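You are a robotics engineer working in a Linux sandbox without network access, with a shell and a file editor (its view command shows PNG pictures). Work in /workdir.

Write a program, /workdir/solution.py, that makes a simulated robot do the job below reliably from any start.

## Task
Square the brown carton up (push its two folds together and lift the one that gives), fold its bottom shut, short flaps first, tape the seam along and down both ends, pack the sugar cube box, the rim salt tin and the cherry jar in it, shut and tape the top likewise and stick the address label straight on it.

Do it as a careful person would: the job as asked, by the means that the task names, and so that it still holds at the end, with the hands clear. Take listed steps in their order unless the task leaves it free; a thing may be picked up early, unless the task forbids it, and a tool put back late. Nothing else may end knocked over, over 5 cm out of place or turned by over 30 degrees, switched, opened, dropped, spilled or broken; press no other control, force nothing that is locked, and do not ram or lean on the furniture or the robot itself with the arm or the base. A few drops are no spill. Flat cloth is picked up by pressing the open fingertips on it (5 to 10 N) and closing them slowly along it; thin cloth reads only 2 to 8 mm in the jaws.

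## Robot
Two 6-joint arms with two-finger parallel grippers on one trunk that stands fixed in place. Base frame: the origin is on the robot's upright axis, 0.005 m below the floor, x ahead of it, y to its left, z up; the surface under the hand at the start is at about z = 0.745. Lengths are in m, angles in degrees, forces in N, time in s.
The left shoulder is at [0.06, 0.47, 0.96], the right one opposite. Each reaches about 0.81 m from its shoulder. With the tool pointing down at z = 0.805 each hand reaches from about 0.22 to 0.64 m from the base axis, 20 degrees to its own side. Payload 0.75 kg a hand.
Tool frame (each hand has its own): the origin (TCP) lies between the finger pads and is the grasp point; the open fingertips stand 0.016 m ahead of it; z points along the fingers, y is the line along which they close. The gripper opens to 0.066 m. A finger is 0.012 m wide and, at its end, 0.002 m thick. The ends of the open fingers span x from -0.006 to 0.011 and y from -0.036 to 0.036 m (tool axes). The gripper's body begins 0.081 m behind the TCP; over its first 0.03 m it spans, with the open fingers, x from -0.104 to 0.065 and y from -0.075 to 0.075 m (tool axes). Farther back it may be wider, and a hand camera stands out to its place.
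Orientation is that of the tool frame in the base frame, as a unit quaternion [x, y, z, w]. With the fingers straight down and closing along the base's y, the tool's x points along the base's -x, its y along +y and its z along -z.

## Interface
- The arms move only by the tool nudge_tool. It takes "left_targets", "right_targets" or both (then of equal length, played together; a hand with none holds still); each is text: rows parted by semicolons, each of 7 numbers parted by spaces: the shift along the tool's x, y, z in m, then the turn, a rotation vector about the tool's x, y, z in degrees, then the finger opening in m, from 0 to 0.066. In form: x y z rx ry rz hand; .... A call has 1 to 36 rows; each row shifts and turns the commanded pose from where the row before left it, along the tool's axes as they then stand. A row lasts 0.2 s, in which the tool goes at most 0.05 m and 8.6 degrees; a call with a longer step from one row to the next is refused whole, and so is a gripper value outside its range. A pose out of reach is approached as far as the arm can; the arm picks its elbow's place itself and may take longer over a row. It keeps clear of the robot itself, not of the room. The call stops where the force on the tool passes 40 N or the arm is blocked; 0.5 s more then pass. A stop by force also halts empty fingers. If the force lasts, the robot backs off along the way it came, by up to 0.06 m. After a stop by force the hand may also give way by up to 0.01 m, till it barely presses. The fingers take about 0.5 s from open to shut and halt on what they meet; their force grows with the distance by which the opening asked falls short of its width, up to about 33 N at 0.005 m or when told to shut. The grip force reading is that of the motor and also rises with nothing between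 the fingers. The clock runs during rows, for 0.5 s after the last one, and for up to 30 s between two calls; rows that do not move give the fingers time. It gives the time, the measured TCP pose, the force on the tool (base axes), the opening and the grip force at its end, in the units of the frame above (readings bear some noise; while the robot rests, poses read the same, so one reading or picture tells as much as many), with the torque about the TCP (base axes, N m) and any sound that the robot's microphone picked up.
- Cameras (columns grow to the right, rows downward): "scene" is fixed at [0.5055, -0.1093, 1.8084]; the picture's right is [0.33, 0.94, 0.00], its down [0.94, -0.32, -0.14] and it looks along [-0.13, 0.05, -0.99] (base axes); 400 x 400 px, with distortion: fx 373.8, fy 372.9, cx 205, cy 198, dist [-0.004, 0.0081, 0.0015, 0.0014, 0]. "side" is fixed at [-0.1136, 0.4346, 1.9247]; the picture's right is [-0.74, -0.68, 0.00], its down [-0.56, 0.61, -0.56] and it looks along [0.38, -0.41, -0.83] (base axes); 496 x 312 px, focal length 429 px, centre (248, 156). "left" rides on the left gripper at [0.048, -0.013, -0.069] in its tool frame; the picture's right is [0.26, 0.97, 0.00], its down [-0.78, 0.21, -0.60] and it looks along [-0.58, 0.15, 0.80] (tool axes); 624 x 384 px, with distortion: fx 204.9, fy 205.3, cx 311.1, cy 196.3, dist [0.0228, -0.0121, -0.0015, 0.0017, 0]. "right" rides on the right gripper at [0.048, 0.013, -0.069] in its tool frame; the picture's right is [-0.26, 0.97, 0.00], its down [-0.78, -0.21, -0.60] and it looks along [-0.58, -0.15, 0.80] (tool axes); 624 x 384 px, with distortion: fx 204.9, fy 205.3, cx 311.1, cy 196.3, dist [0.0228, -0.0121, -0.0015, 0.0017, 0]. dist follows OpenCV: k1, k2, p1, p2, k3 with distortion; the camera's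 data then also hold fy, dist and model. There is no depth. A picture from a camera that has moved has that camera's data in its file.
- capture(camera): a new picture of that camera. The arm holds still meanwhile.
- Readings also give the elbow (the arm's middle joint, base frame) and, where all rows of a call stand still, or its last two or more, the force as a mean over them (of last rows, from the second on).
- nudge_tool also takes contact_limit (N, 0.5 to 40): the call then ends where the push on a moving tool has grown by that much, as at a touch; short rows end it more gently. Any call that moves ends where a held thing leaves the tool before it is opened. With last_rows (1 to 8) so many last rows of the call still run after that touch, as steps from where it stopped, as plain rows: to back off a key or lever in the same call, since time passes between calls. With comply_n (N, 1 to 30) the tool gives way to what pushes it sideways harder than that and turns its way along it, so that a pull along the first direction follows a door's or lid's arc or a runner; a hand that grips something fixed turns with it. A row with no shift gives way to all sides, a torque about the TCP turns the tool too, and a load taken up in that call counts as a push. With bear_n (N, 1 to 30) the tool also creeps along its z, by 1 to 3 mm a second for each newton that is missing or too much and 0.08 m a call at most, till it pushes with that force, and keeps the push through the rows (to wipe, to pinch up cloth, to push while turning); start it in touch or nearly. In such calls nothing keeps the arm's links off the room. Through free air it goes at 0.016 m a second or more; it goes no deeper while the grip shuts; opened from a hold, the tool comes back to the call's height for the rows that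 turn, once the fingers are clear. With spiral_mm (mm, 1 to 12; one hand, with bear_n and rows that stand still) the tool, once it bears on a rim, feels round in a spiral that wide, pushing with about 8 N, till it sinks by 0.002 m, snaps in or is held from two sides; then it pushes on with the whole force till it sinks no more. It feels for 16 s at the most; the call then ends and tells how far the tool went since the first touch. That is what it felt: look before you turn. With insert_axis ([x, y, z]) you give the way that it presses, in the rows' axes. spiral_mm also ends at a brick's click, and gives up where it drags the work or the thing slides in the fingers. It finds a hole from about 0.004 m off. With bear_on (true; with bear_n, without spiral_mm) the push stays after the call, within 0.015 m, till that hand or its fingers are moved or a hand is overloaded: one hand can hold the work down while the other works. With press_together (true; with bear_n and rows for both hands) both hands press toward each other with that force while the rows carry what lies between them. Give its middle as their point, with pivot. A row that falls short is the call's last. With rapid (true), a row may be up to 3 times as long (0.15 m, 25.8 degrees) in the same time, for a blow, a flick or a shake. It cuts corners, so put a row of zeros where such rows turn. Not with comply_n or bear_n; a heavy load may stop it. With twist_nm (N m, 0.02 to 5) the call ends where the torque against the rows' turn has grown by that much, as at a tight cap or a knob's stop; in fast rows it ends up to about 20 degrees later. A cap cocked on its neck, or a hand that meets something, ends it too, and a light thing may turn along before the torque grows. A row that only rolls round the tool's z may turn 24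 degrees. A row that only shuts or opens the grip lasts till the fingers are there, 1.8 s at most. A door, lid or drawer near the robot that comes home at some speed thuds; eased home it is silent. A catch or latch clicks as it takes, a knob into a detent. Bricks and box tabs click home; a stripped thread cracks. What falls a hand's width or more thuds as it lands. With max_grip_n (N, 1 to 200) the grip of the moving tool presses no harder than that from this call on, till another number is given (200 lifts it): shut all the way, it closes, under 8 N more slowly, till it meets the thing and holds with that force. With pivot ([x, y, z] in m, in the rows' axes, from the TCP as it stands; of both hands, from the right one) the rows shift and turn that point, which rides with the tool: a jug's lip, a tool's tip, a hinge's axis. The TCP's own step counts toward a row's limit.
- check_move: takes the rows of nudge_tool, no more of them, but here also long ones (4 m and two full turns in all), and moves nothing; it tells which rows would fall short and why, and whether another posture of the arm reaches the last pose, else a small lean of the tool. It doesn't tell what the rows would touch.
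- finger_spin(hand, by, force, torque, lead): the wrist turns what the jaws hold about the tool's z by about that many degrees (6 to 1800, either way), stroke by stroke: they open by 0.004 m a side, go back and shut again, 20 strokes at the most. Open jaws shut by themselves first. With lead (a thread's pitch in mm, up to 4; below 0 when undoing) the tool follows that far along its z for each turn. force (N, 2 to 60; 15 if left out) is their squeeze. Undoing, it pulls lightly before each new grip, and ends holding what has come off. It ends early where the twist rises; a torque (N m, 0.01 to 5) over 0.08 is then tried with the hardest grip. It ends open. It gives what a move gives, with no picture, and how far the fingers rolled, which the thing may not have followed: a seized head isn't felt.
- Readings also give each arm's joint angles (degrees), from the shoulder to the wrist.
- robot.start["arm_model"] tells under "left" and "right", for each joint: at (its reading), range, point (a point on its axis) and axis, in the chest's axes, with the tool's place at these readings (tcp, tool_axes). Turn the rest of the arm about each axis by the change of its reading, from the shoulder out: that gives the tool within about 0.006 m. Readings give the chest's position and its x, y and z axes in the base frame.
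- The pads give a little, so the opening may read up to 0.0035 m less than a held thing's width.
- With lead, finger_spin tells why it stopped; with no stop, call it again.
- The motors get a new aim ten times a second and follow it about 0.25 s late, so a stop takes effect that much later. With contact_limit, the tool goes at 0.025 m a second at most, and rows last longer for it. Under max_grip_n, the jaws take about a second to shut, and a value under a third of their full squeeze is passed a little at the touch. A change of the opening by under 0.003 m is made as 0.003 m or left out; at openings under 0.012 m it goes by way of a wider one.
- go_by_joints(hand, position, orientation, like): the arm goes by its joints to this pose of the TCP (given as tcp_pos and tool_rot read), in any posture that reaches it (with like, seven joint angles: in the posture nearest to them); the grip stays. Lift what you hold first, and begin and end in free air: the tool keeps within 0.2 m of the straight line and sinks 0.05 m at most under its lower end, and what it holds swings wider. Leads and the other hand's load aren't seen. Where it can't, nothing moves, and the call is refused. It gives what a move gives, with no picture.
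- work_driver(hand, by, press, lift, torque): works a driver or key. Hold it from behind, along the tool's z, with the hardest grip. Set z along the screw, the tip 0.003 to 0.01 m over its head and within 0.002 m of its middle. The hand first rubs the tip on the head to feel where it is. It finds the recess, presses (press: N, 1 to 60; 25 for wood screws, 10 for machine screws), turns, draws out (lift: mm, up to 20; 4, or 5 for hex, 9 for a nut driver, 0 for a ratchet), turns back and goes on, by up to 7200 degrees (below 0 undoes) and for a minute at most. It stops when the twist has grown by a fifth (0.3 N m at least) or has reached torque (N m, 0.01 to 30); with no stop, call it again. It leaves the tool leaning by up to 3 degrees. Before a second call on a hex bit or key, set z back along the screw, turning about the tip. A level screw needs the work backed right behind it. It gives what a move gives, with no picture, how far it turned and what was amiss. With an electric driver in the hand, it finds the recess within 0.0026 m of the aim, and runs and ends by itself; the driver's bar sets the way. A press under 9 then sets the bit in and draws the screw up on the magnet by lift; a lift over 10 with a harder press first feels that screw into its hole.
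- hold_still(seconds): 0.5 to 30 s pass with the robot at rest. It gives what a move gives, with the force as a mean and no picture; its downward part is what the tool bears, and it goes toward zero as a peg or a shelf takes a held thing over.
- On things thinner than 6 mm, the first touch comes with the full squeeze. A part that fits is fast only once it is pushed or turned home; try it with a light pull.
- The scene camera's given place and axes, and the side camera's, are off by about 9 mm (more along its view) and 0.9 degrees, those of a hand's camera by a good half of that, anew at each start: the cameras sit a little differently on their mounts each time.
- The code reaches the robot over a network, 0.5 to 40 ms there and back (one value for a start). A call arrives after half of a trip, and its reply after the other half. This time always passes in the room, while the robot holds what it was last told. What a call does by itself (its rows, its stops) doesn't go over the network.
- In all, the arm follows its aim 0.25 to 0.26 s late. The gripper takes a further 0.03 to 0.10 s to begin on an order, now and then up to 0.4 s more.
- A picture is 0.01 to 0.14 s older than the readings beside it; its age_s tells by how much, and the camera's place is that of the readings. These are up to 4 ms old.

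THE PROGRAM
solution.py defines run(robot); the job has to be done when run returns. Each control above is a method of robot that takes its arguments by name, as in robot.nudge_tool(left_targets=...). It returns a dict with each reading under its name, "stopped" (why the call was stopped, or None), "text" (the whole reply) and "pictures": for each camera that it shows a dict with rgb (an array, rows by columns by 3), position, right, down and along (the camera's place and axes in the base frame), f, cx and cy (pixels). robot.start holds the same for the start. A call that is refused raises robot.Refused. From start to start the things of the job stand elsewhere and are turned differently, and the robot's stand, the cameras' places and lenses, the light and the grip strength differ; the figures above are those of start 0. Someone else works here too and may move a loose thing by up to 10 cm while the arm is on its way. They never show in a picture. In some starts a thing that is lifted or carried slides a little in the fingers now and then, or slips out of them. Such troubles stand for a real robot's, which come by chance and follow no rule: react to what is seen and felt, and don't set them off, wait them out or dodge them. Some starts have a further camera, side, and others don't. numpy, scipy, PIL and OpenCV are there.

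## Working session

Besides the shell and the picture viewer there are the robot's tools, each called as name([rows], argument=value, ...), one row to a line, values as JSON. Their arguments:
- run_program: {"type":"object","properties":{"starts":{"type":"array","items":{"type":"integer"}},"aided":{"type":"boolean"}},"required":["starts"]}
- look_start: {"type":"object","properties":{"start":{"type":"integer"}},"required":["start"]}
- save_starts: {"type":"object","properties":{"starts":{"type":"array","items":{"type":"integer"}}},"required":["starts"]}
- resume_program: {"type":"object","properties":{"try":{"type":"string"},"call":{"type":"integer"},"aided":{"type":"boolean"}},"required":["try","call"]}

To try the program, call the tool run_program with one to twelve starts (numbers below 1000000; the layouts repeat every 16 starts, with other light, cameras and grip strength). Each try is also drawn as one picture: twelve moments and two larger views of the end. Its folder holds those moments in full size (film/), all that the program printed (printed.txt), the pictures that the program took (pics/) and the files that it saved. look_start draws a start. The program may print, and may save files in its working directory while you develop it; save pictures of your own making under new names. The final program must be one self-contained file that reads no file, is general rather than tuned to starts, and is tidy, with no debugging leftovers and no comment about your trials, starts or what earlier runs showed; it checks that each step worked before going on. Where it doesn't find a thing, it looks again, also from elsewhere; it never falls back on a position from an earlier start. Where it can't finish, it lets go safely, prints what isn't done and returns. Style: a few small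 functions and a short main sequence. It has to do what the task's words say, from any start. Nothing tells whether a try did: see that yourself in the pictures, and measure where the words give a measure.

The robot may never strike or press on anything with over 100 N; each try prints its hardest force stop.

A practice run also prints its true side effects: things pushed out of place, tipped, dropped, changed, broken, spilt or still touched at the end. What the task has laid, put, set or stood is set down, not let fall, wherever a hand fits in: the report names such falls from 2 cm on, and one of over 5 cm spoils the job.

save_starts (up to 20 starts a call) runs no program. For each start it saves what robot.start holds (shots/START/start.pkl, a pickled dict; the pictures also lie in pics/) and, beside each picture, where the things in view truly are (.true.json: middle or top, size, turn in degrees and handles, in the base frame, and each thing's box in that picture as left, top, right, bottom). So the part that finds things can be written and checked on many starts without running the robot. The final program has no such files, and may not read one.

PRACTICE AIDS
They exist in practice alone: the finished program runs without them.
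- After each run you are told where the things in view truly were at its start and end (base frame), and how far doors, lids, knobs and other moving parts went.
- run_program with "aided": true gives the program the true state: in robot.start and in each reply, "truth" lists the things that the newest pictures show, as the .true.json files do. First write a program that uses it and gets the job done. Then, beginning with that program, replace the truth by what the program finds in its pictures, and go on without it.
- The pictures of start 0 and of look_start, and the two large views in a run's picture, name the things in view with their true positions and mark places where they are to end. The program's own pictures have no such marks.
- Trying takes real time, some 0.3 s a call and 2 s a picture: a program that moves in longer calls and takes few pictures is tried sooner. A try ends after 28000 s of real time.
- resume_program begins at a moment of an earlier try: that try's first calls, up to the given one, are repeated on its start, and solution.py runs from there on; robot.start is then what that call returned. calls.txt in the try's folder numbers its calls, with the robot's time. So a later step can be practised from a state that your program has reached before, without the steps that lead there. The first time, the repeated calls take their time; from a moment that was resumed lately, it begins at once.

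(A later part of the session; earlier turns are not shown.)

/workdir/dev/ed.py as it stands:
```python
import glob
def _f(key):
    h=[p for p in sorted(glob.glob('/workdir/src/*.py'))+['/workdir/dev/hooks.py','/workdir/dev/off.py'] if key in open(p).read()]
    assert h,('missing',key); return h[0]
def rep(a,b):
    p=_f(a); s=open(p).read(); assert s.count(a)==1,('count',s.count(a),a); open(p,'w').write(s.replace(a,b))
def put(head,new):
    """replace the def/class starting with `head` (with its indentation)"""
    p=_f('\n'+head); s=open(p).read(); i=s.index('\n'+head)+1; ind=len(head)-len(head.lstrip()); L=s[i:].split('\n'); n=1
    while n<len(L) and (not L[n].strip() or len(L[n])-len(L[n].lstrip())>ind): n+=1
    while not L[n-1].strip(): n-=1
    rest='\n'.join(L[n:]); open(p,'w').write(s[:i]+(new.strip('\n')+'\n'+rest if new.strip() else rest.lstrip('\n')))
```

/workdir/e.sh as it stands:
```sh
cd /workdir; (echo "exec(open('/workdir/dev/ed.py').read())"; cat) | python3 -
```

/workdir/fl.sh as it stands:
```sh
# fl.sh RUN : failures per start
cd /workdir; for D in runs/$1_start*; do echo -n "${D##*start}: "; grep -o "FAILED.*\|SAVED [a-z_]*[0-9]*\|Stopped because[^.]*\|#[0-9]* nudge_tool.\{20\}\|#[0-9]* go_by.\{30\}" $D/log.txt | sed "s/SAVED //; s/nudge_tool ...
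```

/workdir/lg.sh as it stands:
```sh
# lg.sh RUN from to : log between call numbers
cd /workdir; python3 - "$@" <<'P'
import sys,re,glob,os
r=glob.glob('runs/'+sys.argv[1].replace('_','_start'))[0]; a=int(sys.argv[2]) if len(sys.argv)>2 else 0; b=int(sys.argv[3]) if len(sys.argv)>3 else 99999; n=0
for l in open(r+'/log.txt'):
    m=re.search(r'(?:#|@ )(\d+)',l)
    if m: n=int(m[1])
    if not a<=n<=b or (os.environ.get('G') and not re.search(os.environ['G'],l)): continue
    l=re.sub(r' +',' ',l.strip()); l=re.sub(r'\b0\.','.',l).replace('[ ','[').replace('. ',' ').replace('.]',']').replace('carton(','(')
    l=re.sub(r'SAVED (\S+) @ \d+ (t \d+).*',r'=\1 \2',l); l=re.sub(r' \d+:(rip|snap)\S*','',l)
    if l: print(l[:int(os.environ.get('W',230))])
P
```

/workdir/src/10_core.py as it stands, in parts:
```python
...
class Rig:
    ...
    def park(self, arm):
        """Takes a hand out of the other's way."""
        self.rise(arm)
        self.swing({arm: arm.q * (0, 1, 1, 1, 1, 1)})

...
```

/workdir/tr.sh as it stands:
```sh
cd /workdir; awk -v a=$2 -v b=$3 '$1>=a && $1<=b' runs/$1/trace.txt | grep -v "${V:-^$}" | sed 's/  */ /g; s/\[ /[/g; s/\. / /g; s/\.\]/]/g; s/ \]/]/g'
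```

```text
truly, at the start (base frame, m): brown carton middle [0.353, -0.16, 0.744], turned -89.0 degrees; sugar cube box middle [0.475, 0.249, 0.759], turned -107.0 degrees; brown carton inside top [0.304, -0.162, 0.83], turned -89.0 degrees; rim salt tin middle [0.427, 0.068, 0.759], turned 107.0 degrees; cherry jar middle [0.583, 0.188, 0.772], turned 15.0 degrees; address label middle [0.606, 0.046, 0.817], turned -130.0 degrees; brown carton left bottom flap middle [0.257, -0.128, 0.751], turned to 0.0 degrees (shut 90.0, open 0.0); brown carton front bottom flap middle [0.254, -0.163, 0.744], turned to 0.0 degrees (shut 90.0, open 0.0); brown carton left wall middle [0.352, -0.125, 0.751], turned to 2.0 degrees (shut 90.0, open 0.0); brown carton left top flap middle [0.447, -0.123, 0.751], turned to 0.0 degrees (shut 90.0, open 0.0); brown carton front top flap middle [0.452, -0.158, 0.744], turned to 0.0 degrees (shut 90.0, open 0.0); brown carton back bottom flap middle [0.258, -0.333, 0.753], turned to 0.0 degrees (shut 90.0, open 0.0); brown carton back wall middle [0.357, -0.33, 0.753], turned to 178.0 degrees (shut 90.0, open 0.0); brown carton back top flap middle [0.456, -0.328, 0.753], turned to 0.0 degrees (shut 90.0, open 0.0)
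truly, at the end (base frame, m): brown carton middle [0.458, -0.153, 0.799], turned -53.0 degrees; address label middle [0.411, -0.171, 0.857], turned -143.0 degrees; brown carton back top flap middle [0.35, -0.227, 0.855], turned to 90.1 degrees (shut 90.0, open 0.0); brown carton right top flap middle [0.435, -0.265, 0.851], turned to 89.9 degrees (shut 90.0, open 0.0); brown carton back wall middle [0.316, -0.253, 0.799], turned to 88.1 degrees (shut 90.0, open 0.0)
truly, parts that move: brown carton left bottom flap turns from 90 (shut) to 0 (open) degrees: 0 at the start, 0 to 103.8 on the way, 89.7 at the end; brown carton front bottom flap turns from 90 (shut) to 0 (open) degrees: 0 at the start, 0 to 90.3 on the way, 90 at the end; brown carton left wall turns from 90 (shut) to 0 (open) degrees: 2 at the start, 2 to 135 on the way, 91.9 at the end; brown carton left top flap turns from 90 (shut) to 0 (open) degrees: 0 at the start, 0 to 104.9 on the way, 89.9 at the end; brown carton front top flap turns from 90 (shut) to 0 (open) degrees: 0 at the start, -0.5 to 90.3 on the way, 90.2 at the end; brown carton back bottom flap turns from 90 (shut) to 0 (open) degrees: 0 at the start, 0 to 90.3 on the way, 90.1 at the end; brown carton back wall turns from 90 (shut) to 0 (open) degrees: 178 at the start, 45 to 178 on the way, 88.1 at the end; brown carton back top flap turns from 90 (shut) to 0 (open) degrees: 0 at the start, 0 to 90.3 on the way, 90.1 at the end

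start 21: the program ran to its end; ended at 1638 s after 922 calls; force stops 2, the hardest at 40 N; side effects: none; picture: runs/114_start21/film.png
truly, at the start (base frame, m): brown carton middle [0.485, -0.222, 0.74], turned -89.0 degrees; sugar cube box middle [0.289, -0.013, 0.755], turned -69.0 degrees; brown carton inside top [0.436, -0.223, 0.827], turned -89.0 degrees; rim salt tin middle [0.437, 0.182, 0.755], turned 88.0 degrees; cherry jar middle [0.337, 0.171, 0.768], turned -63.0 degrees; address label middle [0.566, 0.072, 0.813], turned -69.0 degrees; brown carton left bottom flap middle [0.389, -0.189, 0.747], turned to 0.0 degrees (shut 90.0, open 0.0); brown carton front bottom flap middle [0.386, -0.224, 0.74], turned to 0.0 degrees (shut 90.0, open 0.0); label feeder middle [0.59, 0.082, 0.776], turned -69.0 degrees; brown carton left wall middle [0.484, -0.187, 0.747], turned to 2.0 degrees (shut 90.0, open 0.0); brown carton back bottom flap middle [0.39, -0.394, 0.75], turned to 0.0 degrees (shut 90.0, open 0.0); brown carton left top flap middle [0.579, -0.185, 0.747], turned to 0.0 degrees (shut 90.0, open 0.0); brown carton back wall middle [0.489, -0.392, 0.75], turned to 178.0 degrees (shut 90.0, open 0.0); brown carton right bottom flap middle [0.395, -0.429, 0.743], turned to -0.0 degrees (shut 90.0, open 0.0); brown carton front top flap middle [0.584, -0.22, 0.74], turned to 0.0 degrees (shut 90.0, open 0.0); brown carton right wall middle [0.49, -0.427, 0.743], turned to 2.0 degrees (shut 90.0, open 0.0)
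truly, at the end (base frame, m): brown carton middle [0.466, -0.147, 0.795], turned -52.0 degrees; address label middle [0.422, -0.162, 0.853], turned -140.0 degrees; brown carton back top flap middle [0.36, -0.223, 0.851], turned to 90.1 degrees (shut 90.0, open 0.0); brown carton right top flap middle [0.445, -0.259, 0.847], turned to 89.9 degrees (shut 90.0, open 0.0); brown carton back wall middle [0.326, -0.25, 0.796], turned to 88.3 degrees (shut 90.0, open 0.0)
truly, parts that move: brown carton left bottom flap turns from 90 (shut) to 0 (open) degrees: 0 at the start, 0 to 106.3 on the way, 89.7 at the end; brown carton front bottom flap turns from 90 (shut) to 0 (open) degrees: 0 at the start, -0.3 to 90.3 on the way, 90 at the end; brown carton left wall turns from 90 (shut) to 0 (open) degrees: 2 at the start, 2 to 135 on the way, 91.7 at the end; brown carton back bottom flap turns from 90 (shut) to 0 (open) degrees: 0 at the start, -0.4 to 90.3 on the way, 90 at the end; brown carton left top flap turns from 90 (shut) to 0 (open) degrees: 0 at the start, 0 to 104.4 on the way, 89.9 at the end; brown carton back wall turns from 90 (shut) to 0 (open) degrees: 178 at the start, 45 to 178 on the way, 88.3 at the end; brown carton right bottom flap turns from 90 (shut) to 0 (open) degrees: -0 at the start, -0 to 106.9 on the way, 89.7 at the end; brown carton front top flap turns from 90 (shut) to 0 (open) degrees: 0 at the start, -0.9 to 90.3 on the way, 90.1 at the end

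start 23: the program ran to its end; ended at 941 s after 509 calls; force stops 0; side effects: none; picture: runs/114_start23/film.png
truly, at the start (base frame, m): brown carton middle [0.26, -0.151, 0.741], turned -95.0 degrees; sugar cube box middle [0.337, 0.034, 0.756], turned 32.0 degrees; brown carton inside top [0.211, -0.146, 0.828], turned -95.0 degrees; rim salt tin middle [0.329, 0.149, 0.756], turned 19.0 degrees; cherry jar middle [0.441, -0.05, 0.769], turned -137.0 degrees; address label middle [0.537, 0.08, 0.814], turned -132.0 degrees; label feeder middle [0.556, 0.062, 0.777], turned -132.0 degrees; brown carton left top flap middle [0.358, -0.125, 0.748], turned to 0.0 degrees (shut 90.0, open 0.0); brown carton left wall middle [0.264, -0.116, 0.748], turned to 2.0 degrees (shut 90.0, open 0.0); brown carton front top flap middle [0.359, -0.16, 0.741], turned to 0.0 degrees (shut 90.0, open 0.0); brown carton left bottom flap middle [0.169, -0.107, 0.748], turned to 0.0 degrees (shut 90.0, open 0.0); brown carton back top flap middle [0.343, -0.329, 0.751], turned to 0.0 degrees (shut 90.0, open 0.0); brown carton front bottom flap middle [0.162, -0.142, 0.741], turned to 0.0 degrees (shut 90.0, open 0.0); brown carton back wall middle [0.244, -0.32, 0.751], turned to 178.0 degrees (shut 90.0, open 0.0); brown carton back bottom flap middle [0.146, -0.311, 0.751], turned to 0.0 degrees (shut 90.0, open 0.0)
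truly, at the end (base frame, m): brown carton middle [0.485, -0.366, 0.881], turned -27.0 degrees; sugar cube box middle [0.337, 0.064, 0.756], turned 32.0 degrees; brown carton inside top [0.525, -0.289, 0.93], turned -27.0 degrees; rim salt tin middle [0.329, 0.149, 0.756], turned 19.0 degrees; cherry jar middle [0.561, -0.077, 0.769], turned -138.0 degrees; address label middle [0.537, 0.08, 0.814], turned -132.0 degrees; brown carton front bottom flap middle [0.501, -0.336, 0.963], turned to 52.8 degrees (shut 90.0, open 0.0); brown carton right bottom flap middle [0.592, -0.325, 0.933], turned to 88.9 degrees (shut 90.0, open 0.0); brown carton back bottom flap middle [0.546, -0.235, 0.968], turned to 42.5 degrees (shut 90.0, open 0.0); brown carton right wall middle [0.631, -0.344, 0.881], turned to 91.9 degrees (shut 90.0, open 0.0); brown carton left bottom flap middle [0.453, -0.25, 0.934], turned to 88.6 degrees (shut 90.0, open 0.0); leaflet middle [0.682, -0.454, 0.872], turned -115.0 degrees; brown carton back wall middle [0.56, -0.209, 0.881], turned to 88.1 degrees (shut 90.0, open 0.0); brown carton left wall middle [0.414, -0.232, 0.881], turned to 91.9 degrees (shut 90.0, open 0.0); brown carton right top flap middle [0.628, -0.343, 0.786], turned to 3.2 degrees (shut 90.0, open 0.0); brown carton back top flap middle [0.559, -0.21, 0.782], turned to 1.5 degrees (shut 90.0, open 0.0)
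truly, parts that move: brown carton left top flap turns from 90 (shut) to 0 (open) degrees: 0 at the start, 0 to 2 on the way, 1.3 at the end; brown carton left wall turns from 90 (shut) to 0 (open) degrees: 2 at the start, 2 to 135 on the way, 91.9 at the end; brown carton front top flap turns from 90 (shut) to 0 (open) degrees: 0 at the start, -1 to 1.5 on the way, -0.3 at the end; brown carton left bottom flap turns from 90 (shut) to 0 (open) degrees: 0 at the start, 0 to 104.6 on the way, 88.6 at the end; brown carton back top flap turns from 90 (shut) to 0 (open) degrees: 0 at the start, -1.7 to 4.5 on the way, 1.5 at the end; brown carton front bottom flap turns from 90 (shut) to 0 (open) degrees: 0 at the start, -0.2 to 90.1 on the way, 52.8 at the end; brown carton back wall turns from 90 (shut) to 0 (open) degrees: 178 at the start, 45 to 178 on the way, 88.1 at the end; brown carton back bottom flap turns from 90 (shut) to 0 (open) degrees: 0 at the start, -1.1 to 90 on the way, 42.5 at the end

start 24: the program ran to its end; ended at 1292 s after 710 calls; force stops 0; side effects: none; picture: runs/114_start24/film.png
truly, at the start (base frame, m): brown carton middle [0.444, -0.218, 0.737], turned -76.0 degrees; sugar cube box middle [0.275, 0.048, 0.752], turned 111.0 degrees; brown carton inside top [0.396, -0.23, 0.823], turned -76.0 degrees; rim salt tin middle [0.368, 0.016, 0.752], turned 179.0 degrees; cherry jar middle [0.333, 0.168, 0.765], turned -142.0 degrees; address label middle [0.481, 0.074, 0.81], turned -76.0 degrees; brown carton left bottom flap middle [0.344, -0.207, 0.743], turned to 0.0 degrees (shut 90.0, open 0.0); brown carton front bottom flap middle [0.348, -0.242, 0.737], turned to 0.0 degrees (shut 90.0, open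 0.0); label feeder middle [0.506, 0.08, 0.772], turned -76.0 degrees; brown carton left wall middle [0.436, -0.184, 0.743], turned to 2.0 degrees (shut 90.0, open 0.0); brown carton back bottom flap middle [0.389, -0.407, 0.746], turned to 0.0 degrees (shut 90.0, open 0.0); brown carton back wall middle [0.485, -0.383, 0.746], turned to 178.0 degrees (shut 90.0, open 0.0); brown carton left top flap middle [0.528, -0.161, 0.743], turned to 0.0 degrees (shut 90.0, open 0.0); brown carton right bottom flap middle [0.401, -0.44, 0.74], turned to -0.0 degrees (shut 90.0, open 0.0); brown carton front top flap middle [0.54, -0.195, 0.737], turned to 0.0 degrees (shut 90.0, open 0.0); brown carton right wall middle [0.493, -0.417, 0.74], turned to 2.0 degrees (shut 90.0, open 0.0)
truly, at the end (base frame, m): brown carton middle [0.466, -0.152, 0.792], turned -53.0 degrees; address label middle [0.422, -0.167, 0.85], turned -143.0 degrees; brown carton back top flap middle [0.358, -0.225, 0.848], turned to 90.1 degrees (shut 90.0, open 0.0); brown carton right top flap middle [0.443, -0.263, 0.844], turned to 89.9 degrees (shut 90.0, open 0.0); brown carton back wall middle [0.323, -0.251, 0.792], turned to 88.0 degrees (shut 90.0, open 0.0)
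truly, parts that move: brown carton left bottom flap turns from 90 (shut) to 0 (open) degrees: 0 at the start, 0 to 106.2 on the way, 89.7 at the end; brown carton front bottom flap turns from 90 (shut) to 0 (open) degrees: 0 at the start, -0.1 to 90.3 on the way, 90 at the end; brown carton left wall turns from 90 (shut) to 0 (open) degrees: 2 at the start, 2 to 135 on the way, 92 at the end; brown carton back bottom flap turns from 90 (shut) to 0 (open) degrees: 0 at the start, -0.4 to 90.3 on the way, 90 at the end; brown carton back wall turns from 90 (shut) to 0 (open) degrees: 178 at the start, 45 to 178 on the way, 88 at the end; brown carton left top flap turns from 90 (shut) to 0 (open) degrees: 0 at the start, 0 to 107.4 on the way, 89.9 at the end; brown carton right bottom flap turns from 90 (shut) to 0 (open) degrees: -0 at the start, -0 to 108.5 on the way, 89.7 at the end; brown carton front top flap turns from 90 (shut) to 0 (open) degrees: 0 at the start, -0.2 to 90.3 on the way, 90.2 at the end

start 28: the program ran to its end; ended at 1139 s after 788 calls; force stops 0; side effects: none; picture: runs/114_start28/film.png
truly, at the start (base frame, m): brown carton middle [0.382, -0.264, 0.742], turned -102.0 degrees; sugar cube box middle [0.381, 0.129, 0.757], turned -148.0 degrees; brown carton inside top [0.334, -0.254, 0.828], turned -102.0 degrees; rim salt tin middle [0.513, 0.12, 0.757], turned 7.0 degrees; cherry jar middle [0.453, 0.032, 0.77], turned 77.0 degrees; address label middle [0.54, -0.016, 0.815], turned -102.0 degrees; brown carton left wall middle [0.389, -0.23, 0.749], turned to 2.0 degrees (shut 90.0, open 0.0); brown carton left bottom flap middle [0.296, -0.211, 0.749], turned to 0.0 degrees (shut 90.0, open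 0.0); brown carton front bottom flap middle [0.285, -0.244, 0.742], turned to 0.0 degrees (shut 90.0, open 0.0); brown carton back wall middle [0.348, -0.431, 0.752], turned to 178.0 degrees (shut 90.0, open 0.0); brown carton back bottom flap middle [0.251, -0.411, 0.752], turned to 0.0 degrees (shut 90.0, open 0.0); brown carton left top flap middle [0.482, -0.249, 0.749], turned to 0.0 degrees (shut 90.0, open 0.0); brown carton front top flap middle [0.479, -0.284, 0.742], turned to 0.0 degrees (shut 90.0, open 0.0); brown carton back top flap middle [0.445, -0.451, 0.752], turned to 0.0 degrees (shut 90.0, open 0.0); label feeder middle [0.566, -0.021, 0.777], turned -102.0 degrees
truly, at the end (base frame, m): brown carton middle [0.308, -0.204, 0.881], turned -67.0 degrees; sugar cube box middle [0.381, 0.129, 0.757], turned -148.0 degrees; brown carton inside top [0.388, -0.171, 0.931], turned -67.0 degrees; rim salt tin middle [0.513, 0.12, 0.757], turned 7.0 degrees; cherry jar middle [0.453, 0.032, 0.77], turned 77.0 degrees; address label middle [0.546, 0.003, 0.815], turned -111.0 degrees; brown carton front bottom flap middle [0.307, -0.204, 0.98], turned to -1.2 degrees (shut 90.0, open 0.0); brown carton right bottom flap middle [0.426, -0.256, 0.959], turned to 53.1 degrees (shut 90.0, open 0.0); brown carton right wall middle [0.437, -0.288, 0.881], turned to 86.1 degrees (shut 90.0, open 0.0); brown carton back bottom flap middle [0.474, -0.147, 0.98], turned to -1.5 degrees (shut 90.0, open 0.0); brown carton right top flap middle [0.437, -0.288, 0.787], turned to -0.1 degrees (shut 90.0, open 0.0)
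truly, parts that move: brown carton left wall turns from 90 (shut) to 0 (open) degrees: 2 at the start, 2 to 135 on the way, 86.1 at the end; brown carton left bottom flap turns from 90 (shut) to 0 (open) degrees: 0 at the start, 0 to 26.4 on the way, 9.7 at the end; brown carton front bottom flap turns from 90 (shut) to 0 (open) degrees: 0 at the start, -1.9 to 0 on the way, -1.2 at the end; brown carton back wall turns from 90 (shut) to 0 (open) degrees: 178 at the start, 45 to 178 on the way, 93.9 at the end; brown carton back bottom flap turns from 90 (shut) to 0 (open) degrees: 0 at the start, -2 to 1.5 on the way, -1.5 at the end; brown carton left top flap turns from 90 (shut) to 0 (open) degrees: 0 at the start, 0 to 0.1 on the way, 0.1 at the end; brown carton front top flap turns from 90 (shut) to 0 (open) degrees: 0 at the start, 0 to 1.5 on the way, 0.8 at the end; brown carton back top flap turns from 90 (shut) to 0 (open) degrees: 0 at the start, -0.1 to 3.3 on the way, 0.4 at the end

start 31: the program ran to its end; ended at 1428 s after 777 calls; force stops 2, the hardest at 40 N; side effects: none; picture: runs/114_start31/film.png
truly, at the start (base frame, m): brown carton middle [0.398, -0.13, 0.752], turned -97.0 degrees; sugar cube box middle [0.557, 0.156, 0.767], turned 112.0 degrees; brown carton inside top [0.349, -0.124, 0.838], turned -97.0 degrees; rim salt tin middle [0.571, 0.014, 0.767], turned -62.0 degrees; cherry jar middle [0.415, 0.119, 0.78], turned 146.0 degrees; address label middle [0.661, 0.15, 0.825], turned -109.0 degrees; brown carton left bottom flap middle [0.308, -0.084, 0.759], turned to 0.0 degrees (shut 90.0, open 0.0); brown carton front bottom flap middle [0.3, -0.118, 0.752], turned to 0.0 degrees (shut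 90.0, open 0.0); brown carton left wall middle [0.402, -0.095, 0.759], turned to 2.0 degrees (shut 90.0, open 0.0); brown carton back bottom flap middle [0.279, -0.287, 0.761], turned to 0.0 degrees (shut 90.0, open 0.0); brown carton back wall middle [0.377, -0.299, 0.761], turned to 178.0 degrees (shut 90.0, open 0.0); brown carton left top flap middle [0.497, -0.107, 0.759], turned to 0.0 degrees (shut 90.0, open 0.0); brown carton front top flap middle [0.496, -0.142, 0.752], turned to 0.0 degrees (shut 90.0, open 0.0); brown carton back top flap middle [0.476, -0.311, 0.761], turned to 0.0 degrees (shut 90.0, open 0.0); label feeder middle [0.686, 0.141, 0.787], turned -109.0 degrees
truly, at the end (base frame, m): brown carton middle [0.496, -0.117, 0.807], turned -44.0 degrees; address label middle [0.45, -0.138, 0.865], turned -134.0 degrees; brown carton back top flap middle [0.401, -0.207, 0.863], turned to 90.1 degrees (shut 90.0, open 0.0); brown carton right top flap middle [0.49, -0.232, 0.859], turned to 90.0 degrees (shut 90.0, open 0.0); brown carton back wall middle [0.37, -0.237, 0.807], turned to 88.3 degrees (shut 90.0, open 0.0); red tape gun middle [0.483, -0.542, 0.779], turned -6.0 degrees
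truly, parts that move: brown carton left bottom flap turns from 90 (shut) to 0 (open) degrees: 0 at the start, 0 to 107.2 on the way, 89.7 at the end; brown carton front bottom flap turns from 90 (shut) to 0 (open) degrees: 0 at the start, -0.2 to 90.3 on the way, 90 at the end; brown carton left wall turns from 90 (shut) to 0 (open) degrees: 2 at the start, 2 to 135 on the way, 91.7 at the end; brown carton back bottom flap turns from 90 (shut) to 0 (open) degrees: 0 at the start, -0.1 to 90.3 on the way, 90 at the end; brown carton back wall turns from 90 (shut) to 0 (open) degrees: 178 at the start, 45 to 178 on the way, 88.3 at the end; brown carton left top flap turns from 90 (shut) to 0 (open) degrees: 0 at the start, 0 to 107.6 on the way, 90 at the end; brown carton front top flap turns from 90 (shut) to 0 (open) degrees: 0 at the start, 0 to 90.3 on the way, 90.2 at the end; brown carton back top flap turns from 90 (shut) to 0 (open) degrees: 0 at the start, 0 to 90.3 on the way, 90.1 at the end

start 9: the program ran to its end; ended at 775 s after 425 calls; force stops 0; side effects: none; picture: runs/114_start9/film.png
truly, at the start (base frame, m): brown carton middle [0.25, -0.17, 0.741], turned -92.0 degrees; sugar cube box middle [0.351, 0.035, 0.756], turned -36.0 degrees; brown carton inside top [0.201, -0.169, 0.828], turned -92.0 degrees; rim salt tin middle [0.323, 0.247, 0.756], turned 69.0 degrees; cherry jar middle [0.349, 0.159, 0.769], turned 45.0 degrees; address label middle [0.489, 0.055, 0.814], turned -91.0 degrees; label feeder middle [0.515, 0.055, 0.777], turned -91.0 degrees; brown carton left top flap middle [0.346, -0.138, 0.748], turned to 0.0 degrees (shut 90.0, open 0.0); brown carton left wall middle [0.251, -0.135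, 0.748], turned to 2.0 degrees (shut 90.0, open 0.0); brown carton front top flap middle [0.349, -0.173, 0.741], turned to 0.0 degrees (shut 90.0, open 0.0); brown carton left bottom flap middle [0.156, -0.133, 0.748], turned to 0.0 degrees (shut 90.0, open 0.0); brown carton back top flap middle [0.344, -0.343, 0.751], turned to 0.0 degrees (shut 90.0, open 0.0); brown carton back wall middle [0.245, -0.34, 0.751], turned to 178.0 degrees (shut 90.0, open 0.0); brown carton front bottom flap middle [0.151, -0.168, 0.741], turned to 0.0 degrees (shut 90.0, open 0.0); brown carton back bottom flap middle [0.147, -0.337, 0.751], turned to 0.0 degrees (shut 90.0, open 0.0)
truly, at the end (base frame, m): brown carton middle [0.181, -0.882, 0.863], turned 111.0 degrees; sugar cube box middle [0.351, 0.035, 0.756], turned -36.0 degrees; brown carton inside top [0.197, -0.783, 0.863], turned 111.0 degrees; rim salt tin middle [0.323, 0.247, 0.756], turned 69.0 degrees; cherry jar middle [0.349, 0.159, 0.769], turned 45.0 degrees; address label middle [0.489, 0.055, 0.814], turned -91.0 degrees; brown carton back bottom flap middle [0.215, -0.694, 0.863], turned to 13.4 degrees (shut 90.0, open 0.0)
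truly, parts that move: brown carton left top flap turns from 90 (shut) to 0 (open) degrees: 0 at the start, 0 to 1.3 on the way, 1.3 at the end; brown carton left wall turns from 90 (shut) to 0 (open) degrees: 2 at the start, 2 to 135 on the way, 89.6 at the end; brown carton front top flap turns from 90 (shut) to 0 (open) degrees: 0 at the start, 0 to 2.1 on the way, 1 at the end; brown carton left bottom flap turns from 90 (shut) to 0 (open) degrees: 0 at the start, 0 to 104.7 on the way, 77.9 at the end; brown carton back top flap turns from 90 (shut) to 0 (open) degrees: 0 at the start, -1.6 to 1.1 on the way, 1.1 at the end; brown carton back wall turns from 90 (shut) to 0 (open) degrees: 178 at the start, 45 to 178 on the way, 90.4 at the end; brown carton front bottom flap turns from 90 (shut) to 0 (open) degrees: 0 at the start, -0.2 to 90.3 on the way, 9.7 at the end; brown carton back bottom flap turns from 90 (shut) to 0 (open) degrees: 0 at the start, 0 to 90.3 on the way, 13.4 at the end

start 15: the program ran to its end; ended at 708 s after 399 calls; force stops 6, the hardest at 40 N; side effects: none; picture: runs/114_start15/film.png
truly, at the start (base frame, m): brown carton middle [0.3, -0.109, 0.733], turned -97.0 degrees; sugar cube box middle [0.459, 0.177, 0.748], turned 112.0 degrees; brown carton inside top [0.251, -0.103, 0.819], turned -97.0 degrees; rim salt tin middle [0.473, 0.035, 0.748], turned -62.0 degrees; cherry jar middle [0.317, 0.14, 0.761], turned 146.0 degrees; address label middle [0.563, 0.171, 0.806], turned -109.0 degrees; brown carton left wall middle [0.305, -0.074, 0.74], turned to 2.0 degrees (shut 90.0, open 0.0); label feeder middle [0.588, 0.162, 0.768], turned -109.0 degrees; brown carton left top flap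 middle [0.399, -0.086, 0.74], turned to 0.0 degrees (shut 90.0, open 0.0); brown carton front top flap middle [0.398, -0.121, 0.733], turned to 0.0 degrees (shut 90.0, open 0.0); brown carton back wall middle [0.28, -0.278, 0.742], turned to 178.0 degrees (shut 90.0, open 0.0); brown carton left bottom flap middle [0.21, -0.063, 0.74], turned to 0.0 degrees (shut 90.0, open 0.0); brown carton front bottom flap middle [0.202, -0.097, 0.733], turned to 0.0 degrees (shut 90.0, open 0.0); brown carton back top flap middle [0.378, -0.29, 0.742], turned to 0.0 degrees (shut 90.0, open 0.0); brown carton back bottom flap middle [0.182, -0.266, 0.742], turned to 0.0 degrees (shut 90.0, open 0.0)
truly, at the end (base frame, m): brown carton middle [0.279, -0.165, 0.872], turned -31.0 degrees; sugar cube box middle [0.459, 0.177, 0.748], turned 112.0 degrees; brown carton inside top [0.324, -0.091, 0.922], turned -31.0 degrees; rim salt tin middle [0.476, 0.057, 0.748], turned -52.0 degrees; cherry jar middle [0.317, 0.14, 0.761], turned 146.0 degrees; address label middle [0.563, 0.171, 0.806], turned -109.0 degrees; red tape gun middle [0.488, -0.4, 0.78], turned 93.0 degrees; brown carton right bottom flap middle [0.391, -0.132, 0.926], turned to 87.0 degrees (shut 90.0, open 0.0)
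truly, parts that move: brown carton left wall turns from 90 (shut) to 0 (open) degrees: 2 at the start, 2 to 135 on the way, 91.7 at the end; brown carton left top flap turns from 90 (shut) to 0 (open) degrees: 0 at the start, 0 to 0 on the way, 0 at the end; brown carton front top flap turns from 90 (shut) to 0 (open) degrees: 0 at the start, -1.4 to 1.6 on the way, 1.5 at the end; brown carton back wall turns from 90 (shut) to 0 (open) degrees: 178 at the start, 45 to 178 on the way, 88.3 at the end; brown carton left bottom flap turns from 90 (shut) to 0 (open) degrees: 0 at the start, 0 to 100.9 on the way, 88.5 at the end; brown carton front bottom flap turns from 90 (shut) to 0 (open) degrees: 0 at the start, 0 to 90 on the way, 44.7 at the end; brown carton back top flap turns from 90 (shut) to 0 (open) degrees: 0 at the start, -1 to 0.8 on the way, 0.6 at the end; brown carton back bottom flap turns from 90 (shut) to 0 (open) degrees: 0 at the start, -0.2 to 90 on the way, 42 at the end

start 7: the program ran to its end; ended at 1042 s after 492 calls; force stops 0; side effects: none; picture: runs/114_start7/film.png
truly, at the start (base frame, m): brown carton middle [0.382, -0.078, 0.748], turned -95.0 degrees; sugar cube box middle [0.458, 0.107, 0.763], turned 32.0 degrees; brown carton inside top [0.332, -0.073, 0.835], turned -95.0 degrees; rim salt tin middle [0.45, 0.222, 0.763], turned 19.0 degrees; cherry jar middle [0.562, 0.022, 0.776], turned -137.0 degrees; address label middle [0.658, 0.152, 0.821], turned -132.0 degrees; brown carton back wall middle [0.366, -0.247, 0.758], turned to 178.0 degrees (shut 90.0, open 0.0); brown carton left wall middle [0.385, -0.043, 0.755], turned to 2.0 degrees (shut 90.0, open 0.0); brown carton front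 top flap middle [0.48, -0.087, 0.748], turned to 0.0 degrees (shut 90.0, open 0.0); brown carton back top flap middle [0.464, -0.257, 0.758], turned to 0.0 degrees (shut 90.0, open 0.0); brown carton left top flap middle [0.479, -0.052, 0.755], turned to 0.0 degrees (shut 90.0, open 0.0); brown carton front bottom flap middle [0.283, -0.069, 0.748], turned to 0.0 degrees (shut 90.0, open 0.0); brown carton back bottom flap middle [0.267, -0.238, 0.758], turned to 0.0 degrees (shut 90.0, open 0.0); brown carton left bottom flap middle [0.29, -0.034, 0.755], turned to 0.0 degrees (shut 90.0, open 0.0); label feeder middle [0.678, 0.135, 0.784], turned -132.0 degrees; leaflet middle [0.763, -0.361, 0.879], turned -106.0 degrees
truly, at the end (base frame, m): brown carton middle [0.408, -0.266, 0.888], turned -16.0 degrees; sugar cube box middle [0.458, 0.107, 0.763], turned 32.0 degrees; brown carton inside top [0.432, -0.183, 0.937], turned -16.0 degrees; rim salt tin middle [0.45, 0.222, 0.763], turned 19.0 degrees; cherry jar middle [0.562, 0.022, 0.776], turned -137.0 degrees; address label middle [0.658, 0.152, 0.821], turned -132.0 degrees; brown carton front bottom flap middle [0.417, -0.234, 0.971], turned to 50.6 degrees (shut 90.0, open 0.0); brown carton right bottom flap middle [0.508, -0.205, 0.942], turned to 87.4 degrees (shut 90.0, open 0.0); brown carton left bottom flap middle [0.357, -0.16, 0.942], turned to 87.3 degrees (shut 90.0, open 0.0); brown carton back bottom flap middle [0.448, -0.13, 0.973], turned to 46.9 degrees (shut 90.0, open 0.0); brown carton left wall middle [0.316, -0.148, 0.888], turned to 90.0 degrees (shut 90.0, open 0.0); brown carton back wall middle [0.457, -0.099, 0.888], turned to 90.0 degrees (shut 90.0, open 0.0)
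truly, parts that move: brown carton back wall turns from 90 (shut) to 0 (open) degrees: 178 at the start, 45 to 178 on the way, 90 at the end; brown carton left wall turns from 90 (shut) to 0 (open) degrees: 2 at the start, 2 to 135 on the way, 90 at the end; brown carton front top flap turns from 90 (shut) to 0 (open) degrees: 0 at the start, -0.6 to 1.7 on the way, 0.4 at the end; brown carton back top flap turns from 90 (shut) to 0 (open) degrees: 0 at the start, -3 to 2.2 on the way, 1.2 at the end; brown carton left top flap turns from 90 (shut) to 0 (open) degrees: 0 at the start, 0 to 0 on the way, 0 at the end; brown carton front bottom flap turns from 90 (shut) to 0 (open) degrees: 0 at the start, 0 to 90 on the way, 50.6 at the end; brown carton back bottom flap turns from 90 (shut) to 0 (open) degrees: 0 at the start, -0.4 to 90 on the way, 46.9 at the end; brown carton left bottom flap turns from 90 (shut) to 0 (open) degrees: 0 at the start, 0 to 105.3 on the way, 87.3 at the end
```

```bash
cd /workdir; W=420 sh fl.sh 114 | grep -v '^$'
```

```text
0:  sq177 st248 cr282 pl310 shut344 #391 stopped in row 31 ( #395 stopped in row 12 ( #399 stopped in row 16 ( #403 stopped in row 21 ( FAILED a move was cut short [tape, run_tape, move, move, play, play] fail407 FAILED the tape gun has been moved [tape, take_gun, confirm, require] fail432 FAILED the tape is not on the seam [tape, require] fail502 FAILED the left arm does not reach [tape, press_back_flap, enter, entry] 
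14:  sq132 st179 cr243 pl272 shut306 #353 stopped in row 29 ( FAILED the tape is not on the seam [tape, require] fail388 FAILED the tape gun has been moved [tape, take_gun, confirm, require] fail425 #468 stopped in row 29 ( #472 stopped in row 7 (l #476 stopped in row 17 ( #480 stopped in row 9 (l FAILED a move was cut short [tape, run_tape, move, move, play, play] fail484 FAILED there is no room to run tape [tape, rehea
15:  sq180 st212 cr247 pl274 shut308 #344 stopped in row 17 ( #348 stopped in row 6 (r #366 stopped in row 26 ( #370 stopped in row 15 ( #374 stopped in row 14 ( #378 stopped in row 12 ( FAILED a move was cut short [tape, run_tape, move, move, play, play] fail382 #384 stopped in row 13 ( Stopped because a hand cannot set its load down 
18:  sq91 st122 cr156 pl184 shut218 tape278 up338 pk454 cr471 pl502 shut536 tape597 label666 return_gun666 
21:  FAILED the fingers met nothing [sq, lay_out, slide_flat, feel, feel] fail112 FAILED the fingers met nothing [sq, lay_out, slide_flat, feel, feel] fail173 sq249 st279 cr313 pl341 shut375 tape435 up497 #556 stopped in row 10 ( FAILED something has slipped out of the fingers [pk, pack, move_away, remove, h, move_good, move, move, play, play, require] fail559 FAILED the rim salt tin has been moved [pk, pack, move_away, 
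23:  sq173 st205 cr239 pl266 shut300 #348 stopped in row 25 ( #352 stopped in row 12 ( #356 stopped in row 21 ( #360 stopped in row 18 ( FAILED a move was cut short [tape, run_tape, move, move, play, play] fail364 FAILED the tape is not on the seam [tape, require] fail444 FAILED the left arm does not reach [tape, press_back_flap, enter, entry] fail462 FAILED the left arm does not reach [tape, press_back_flap, enter, entr
24:  sq126 st157 cr191 pl217 shut251 tape309 up367 FAILED the sugar cube box has been moved [pk, pack, h, move_good, reach_good, confirm, require] fail394 pk487 cr504 pl534 shut568 tape626 label695 return_gun695 
28:  sq127 st159 FAILED the fingers met nothing [cr, bring_carton, slide, carry, feel, feel] fail285 FAILED the fingers met nothing [cr, bring_carton, slide, carry, feel, feel] fail329 FAILED the carton does not slide [cr, bring_carton] fail489 FAILED the carton does not slide [cr, bring_carton] fail623 FAILED the carton does not slide [cr, bring_carton] fail760 Stopped because the carton does not slide 
31:  #78 stopped in row 3 (r #81 stopped in row 6 (r sq102 st134 cr169 pl199 shut233 tape292 up385 FAILED the sugar cube box has been moved [pk, pack, h, move_good, reach_good, confirm, require] fail483 FAILED the hand does not hold the sugar cube box [pk, pack, h, move_good, holds, require] fail510 pk552 cr569 pl601 shut635 tape693 label762 return_gun762 
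6:  sq128 st179 cr213 pl241 shut275 #323 stopped in row 21 ( #327 stopped in row 10 ( #331 stopped in row 19 ( #335 stopped in row 23 ( FAILED a move was cut short [tape, run_tape, move, move, play, play] fail339 FAILED there is no room to run tape [tape, rehearse] fail370 FAILED there is no room to run tape [tape, rehearse] fail397 FAILED there is no room to run tape [tape, rehearse] fail424 FAILED there is no room to 
7:  sq94 st126 cr160 pl188 shut222 #268 stopped in row 31 ( #272 stopped in row 11 ( #276 stopped in row 21 ( #280 stopped in row 21 ( FAILED a move was cut short [tape, run_tape, move, move, play, play] fail284 FAILED the tape is not on the seam [tape, require] fail363 FAILED there is no room to run tape [tape, rehearse] fail407 FAILED there is no room to run tape [tape, rehearse] fail440 FAILED there is no room to run
9:  sq130 st160 cr194 pl222 shut256 #304 stopped in row 35 ( #308 stopped in row 11 ( #312 stopped in row 24 ( #316 stopped in row 24 ( FAILED a move was cut short [tape, run_tape, move, move, play, play] fail320 FAILED the tape gun has been moved [tape, take_gun, confirm, require] fail345 #388 stopped in row 20 ( #392 stopped in row 8 (r #396 stopped in row 15 ( #400 stopped in row 23 ( FAILED a move was cut short [tap
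```

```bash
cd /workdir && W=250 sh lg.sh 114_7 222 285; sh tr.sh 114_start7 258 272; grep -h "stopped in" runs/114_start{0,14,15,6,31}/log.txt | cut -c1-150 | awk 'NR%4==1'
```

```text
#222 LOC (.392 -.175 -45) moved (.005 .013 2) skew -4 hits [124] err [6 1 -1] yaw .4 roll 0 tilt .0 th 92 fl 89 89 90 89 | 0 ? 1 0
=shut222 t 400
?take_gun 0s no; plan move_it_away 0s room 10 [(.427 -.672 -23)]
plan remove 0s room 12 [shove_gun gun(.427 -.612 -23) (.427 -.672 -23) 0]
spot gun .80 (.431 -.612 -22) [1 3] 1
spot gun .96 (.421 -.670 -23) [-5 3] 0
#247 gun believed [3 - 29] .4 true [6 -4 29] in -1.6 out .2 w 21.8
plan run_tape 0s room 15 [(.392 -.175 -45) 118 0]
#253 gun believed [3 - 29] .1 true [1 3 28] in -1.1 out .4 w 21.8
#255 run_ta r[1 2 -1] err [4 -2 -1] yaw 1.3 roll -0 tilt .0 th 92 fl 88 88 52 52 | ? ? ? 0
#260 run_ta r[1 2 6] err [-50 -23 -1] yaw 12.1 roll -0 tilt .0 th 90 fl 87 87 51 51 | 0 ? ? 0
#265 run_ta l[1 -1 5] err [-50 -23 -1] yaw 12.1 roll 0 tilt .0 th 90 fl 87 87 51 51 | 0 ? ? 0
#268 nudge_tool stopped in row 31 (right hand): the arm was blocked; the commanded pose is now the measured one
#272 nudge_tool stopped in row 11 (right hand): the arm was blocked; the commanded pose is now the measured one
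#276 nudge_tool stopped in row 21 (right hand): the arm was blocked; the commanded pose is now the measured one
#280 nudge_tool stopped in row 21 (right hand): the arm was blocked; the commanded pose is now the measured one
FAILED a move was cut short ['tape', 'perform', 'run_tape', 'move', 'move', 'play', 'play']
#284 err [-94 -15 2] yaw 17.8 roll 0 tilt 2.3 th 92 fl 88 88 51 51 | 0 ? ? 0
=fail284 t 530
259 run_tape l[709 436 1147] e[0.9 -0.8 -13.4] f[2 -1 5] w65.9 r[434 -218 1141] e[1.8 1 5.7] f[15 6 5] w21.8
261 bear l[709 438 1147] e[1.3 1 -13.1] f[0 0 -4] w65.9 r[434 -218 1141] e[1.9 0.8 5.7] f[14 7 5] w21.8
262 bear l[709 438 1160] e[1.2 1.4 -0.2] f[0 0 -7] w65.9 r[434 -218 1141] e[1.9 0.8 5.7] f[14 6 5] w21.8
264 run_tape l[416 -95 962] e[-0.1 -0.9 4.8] f[3 -2 7] w0.0 r[434 -219 1142] e[1.6 0.7 6.5] f[15 6 4] w21.8
266 bear l[415 -96 961] e[-0.8 -1.7 4.4] f[1 1 16] w0.0 r[434 -219 1142] e[1.7 0.5 6.5] f[14 7 6] w21.8
267 bear l[416 -95 961] e[0.3 -0.8 3.8] f[4 -2 25] w0.0 r[434 -219 1142] e[1.7 0.5 6.5] f[14 6 4] w21.8
  #391 nudge_tool stopped in row 31 (right hand): the arm was blocked; the commanded pose is now the measured one 
  #353 nudge_tool stopped in row 29 (right hand): the arm was blocked; the commanded pose is now the measured one 
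  #480 nudge_tool stopped in row 9 (left hand): the force on the tool passed its limit at 46 N (the readings are from after the stop); the commanded p
  #370 nudge_tool stopped in row 15 (right hand): the force on the tool passed its limit at 40 N (the readings are from after the stop); the commanded
  #323 nudge_tool stopped in row 21 (right hand): the arm was blocked; the commanded pose is now the measured one 
  #78 nudge_tool stopped in row 3 (right hand): the force on the tool passed its limit at 40 N (the readings are from after the stop); the commanded p
```

```bash
cd /workdir && sh e.sh <<'E'
rep('''    for arm in cell.arms:
        cell.park(arm)
''','''    for arm in cell.arms:
        if not arm.push.any():
            cell.park(arm)
''')
E
W=200 sh lg.sh 114_28 158 335 | grep -v "^=" | sed 's/ tilt[^t]*th/ th/; s/| .*//' | head -32
```

```text
#159 LOC (.401 -.209 -71) moved (.004 -.001 1) skew 3 hits [235, 128] err [-3 1 -1] yaw 1.1 roll -0 th 87 fl 0 0 0 0 
?room_to_crease 0s no; ?work_on_the_carton 0s [(.380 -.180 -72)] room 15; plan slide 0s room 15 [(.401 -.209 -71) (.380 -.180 -72) 9 45]
#172 felt roll 0 th 86 l[-122 1 29] f20 r[136 -35 29 138 31 29] f20 lag 5
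#175 felt roll 1 th 88 l[-122 2 26] f17 r[134 -37 30 136 29 29] f19 lag 5
#177 carried roll 0 th 89 l[-122 3 25] f16 r[133 -36 29 136 30 29] f17 lag 5
#187 LOC (.379 -.175 -71) moved (-.005 .000 1) skew 3 hits [222] err [-3  -1] yaw 1.0 roll 0 th 87 fl 0 1 0 0 
?room_to_crease 0s [(.379 -.175 -71)] room 11; plan crease_short_flaps 0s room 15 [(.379 -.175 -71) 30 -90]
#193 crease l[-1 1 -1] r[7 3 2] err [1  -1] yaw 1.9 roll 0 th 88 fl 26 26 0 0 
#204 LOC (.380 -.175 -70) moved (.000 .001 2) skew 4 hits [195] err [-3 - -1] yaw .8 roll 0 th 87 fl 10 10 0 0 
?room_to_crease 0s no; ?work_on_the_carton 0s [(.380 -.180 -72)] room 15; ?room_to_crease 0s no; ?work_on_the_carton 0s [(.380 -.180 -72)] room 15; ?room_to_crease 0s no; ?work_on_the_carton 0s [(.380
#217 felt roll 0 th 87 l[-122 1 27] f16 r[133 -43 29 137 23 29] f17 lag 4
#220 felt roll 0 th 86 l[-122 2 27] f17 r[132 -46 29 136 20 28] f10 lag 4
#222 carried roll -0 th 85 l[-122 2 28] f16 r[130 -54 29 136 12 29] f15 lag 4
#232 LOC (.389 -.179 -67) moved (.002 .009 5) skew 6 hits [198] err [-3  -1] yaw 1.0 roll -0 th 85 fl 10 10 0 0 
?room_to_crease 0s no; ?work_on_the_carton 0s [(.380 -.180 -72)] room 15; plan slide 0s room 15 [(.389 -.179 -67) (.380 -.180 -72) 9 45]
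#246 felt roll -0 th 85 l[-122 3 28] f17 r[129 -55 28 136 11 28] f16 lag 4
#248 felt roll -0 th 83 l[-122 3 28] f14 r[127 -61 28 135 4 28] f18 lag 5
#250 carried roll -0 th 81 l[-122 3 27] f14 r[123 -77 29 135 -12 28] f15 lag 3
#260 LOC (.402 -.176 -62) moved (.003 .022 10) skew 11 hits [179] err [-6 - -1] yaw 1.1 roll -0 th 81 fl 10 10 0 0 
?room_to_crease 0s no; ?work_on_the_carton 0s [(.380 -.180 -72)] room 15; plan slide 0s room 15 [(.402 -.176 -62) (.380 -.180 -72) 9 45]
#276 felt roll -0 th 79 l[-122 5 27] f16 r[120 -75 28 133 -10 27] f20 lag 5
FAILED the fingers met nothing ['crease', 'bring_carton', 'perform', 'slide', 'carry', 'feel', 'feel']
#285 err [-1 38 -1] yaw 21.4 roll -0 th 67 fl 10 10 -1 -1 
#302 LOC (.419 -.136 -41) moved (-.028 .034 21) skew 2 hits [150] err [27 -6 -1] yaw .5 roll 0 th 67 fl 9 10 -1 -1 
?work_on_the_carton 0s [(.380 -.180 -72)] room 15; plan slide 0s room 15 [(.419 -.136 -41) (.380 -.180 -72) 9 45]
FAILED the fingers met nothing ['crease', 'bring_carton', 'perform', 'slide', 'carry', 'feel', 'feel']
#329 err [64 13 17] yaw -13.5 roll 0 th 88 fl 9 90 -1 1 
```

```bash
cd /workdir && W=170 sh lg.sh 114_31 66 90 | sed 's/err.*th/th/; s/fl .*//'; sh tr.sh 114_start31 74 86; W=200 G='plan slide|FAIL|LOC|err' sh lg.sh 114_21 46 200 | sed 's/fl .*//'; sh tr.sh 114_start21 97 111 | awk 'NR%3==1'
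```

```text
?open_flat 0s [(.396 -.126 -6) 0 .06] room 11; touch l -.7 touch r .2#69 reach r[ -6 -2] th 2 
#71 reach r[1 -9 ] th 12 
#74 reach r[1 -8 1] th 22 
#76 open_f l[6 6 3] r[1 -4 1] th 46 
#78 nudge_tool stopped in row 3 (right hand): the force on the tool passed its limit at 40 N (the readings are from after the stop); the commanded pose is now the measure
#81 nudge_tool stopped in row 6 (right hand): the force on the tool passed its limit at 40 N (the readings are from after the stop); the commanded pose is now the measure
#85 open_f l[2 2 -1] r[2 -1 -1] th 113 
#89 bend_p l[1 - 1] th 114 
75 open_flat l[407 17 774] e[6.9 5.4 2.6] f[10 -9 -4] w29.4 r[385 -320 893] e[1.1 -4 1.4] f[0 -5 -7] w66.1
84 open_flat l[407 -4 830] e[2 2.2 -1.3] f[2 0 4] w30.1 r[390 -204 920] e[1.5 -1 -0.9] f[-12 -10 -1] w66.1
86 bear r[390 -205 920] e[1.3 -1.4 -1] f[-9 -9 3] w66.1
#46 LOC (.490 -.220 2) moved (-.000 .001 0) skew 0 hits [286] err [-5 -1 -3] yaw -.7 th 2 
?open_flat 0s no; ?open_the_carton 2s [(.420 -.180 5) .06] room 11; plan slide_flat 0s room 15 [(.490 -.220 2) (.420 -.180 5) .035 28 77 -.035]
touch l -.5 touch r .4#80 LOC (.463 -.183 -2) moved (.043 -.006 -7) skew 0 hits [302] err [-5 -1 -3] yaw -.9 th 2 
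?open_flat 0s no; ?open_the_carton 1s [(.420 -.180 5) .06] room 11; plan slide_flat 0s room 14 [(.463 -.183 -2) (.420 -.180 5) .009 15 77 -.035]
FAILED the fingers met nothing ['square_up', 'lay_out', 'perform', 'slide_flat', 'feel', 'feel']
#112 err [-2 14 -3] yaw -1.9 th 2 
#129 LOC (.467 -.167 -3) moved (.003 .016 -1) skew 0 hits [275] err [-5 -2 -3] yaw -.6 th 2 
#138 LOC (.467 -.167 -3) moved (-.000 -.000 0) skew 0 hits [271] err [-5 -2 -3] yaw -.7 th 2 
?open_flat 0s no; ?open_the_carton 1s [(.420 -.180 5) .06] room 9; plan slide_flat 0s room 9 [(.467 -.167 -3) (.420 -.180 5) .009 15 77 0]
FAILED the fingers met nothing ['square_up', 'lay_out', 'perform', 'slide_flat', 'feel', 'feel']
#173 err [-3 16 -3] yaw .3 th 2 
#190 LOC (.469 -.149 -3) moved (.001 .018 0) skew 0 hits [276] err [-5 -1 -3] yaw -.1 th 2 
#199 LOC (.470 -.149 -3) moved (.001 .000 -0) skew 0 hits [272] err [-6 -1 -3] yaw -.1 th 2 
97 meet_folds r[419 -440 767] e[-0.1 0.3 0.4] f[12 -2 -8] w65.9
100 feel l[437 -50 765] e[3.9 -1.3 5] f[-14 23 4] w18.1 r[419 -437 768] e[-0.1 0.5 1.1] f[11 -2 -8] w65.9
103 feel l[436 -53 765] e[2.3 -1.6 4.9] f[-15 24 4] w18.1 r[419 -433 768] e[-0.3 1.7 1] f[4 -2 -6] w65.9
106 feel l[435 -56 764] e[2.1 -1.9 4.3] f[-16 24 3] w18.1 r[419 -430 768] e[-0.4 1.8 1] f[5 -2 -6] w65.9
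109 feel l[436 -59 765] e[3.1 -1.9 4.8] f[-15 25 3] w18.1 r[418 -428 768] e[-0.8 0.7 1] f[2 -1 -5] w65.9
```

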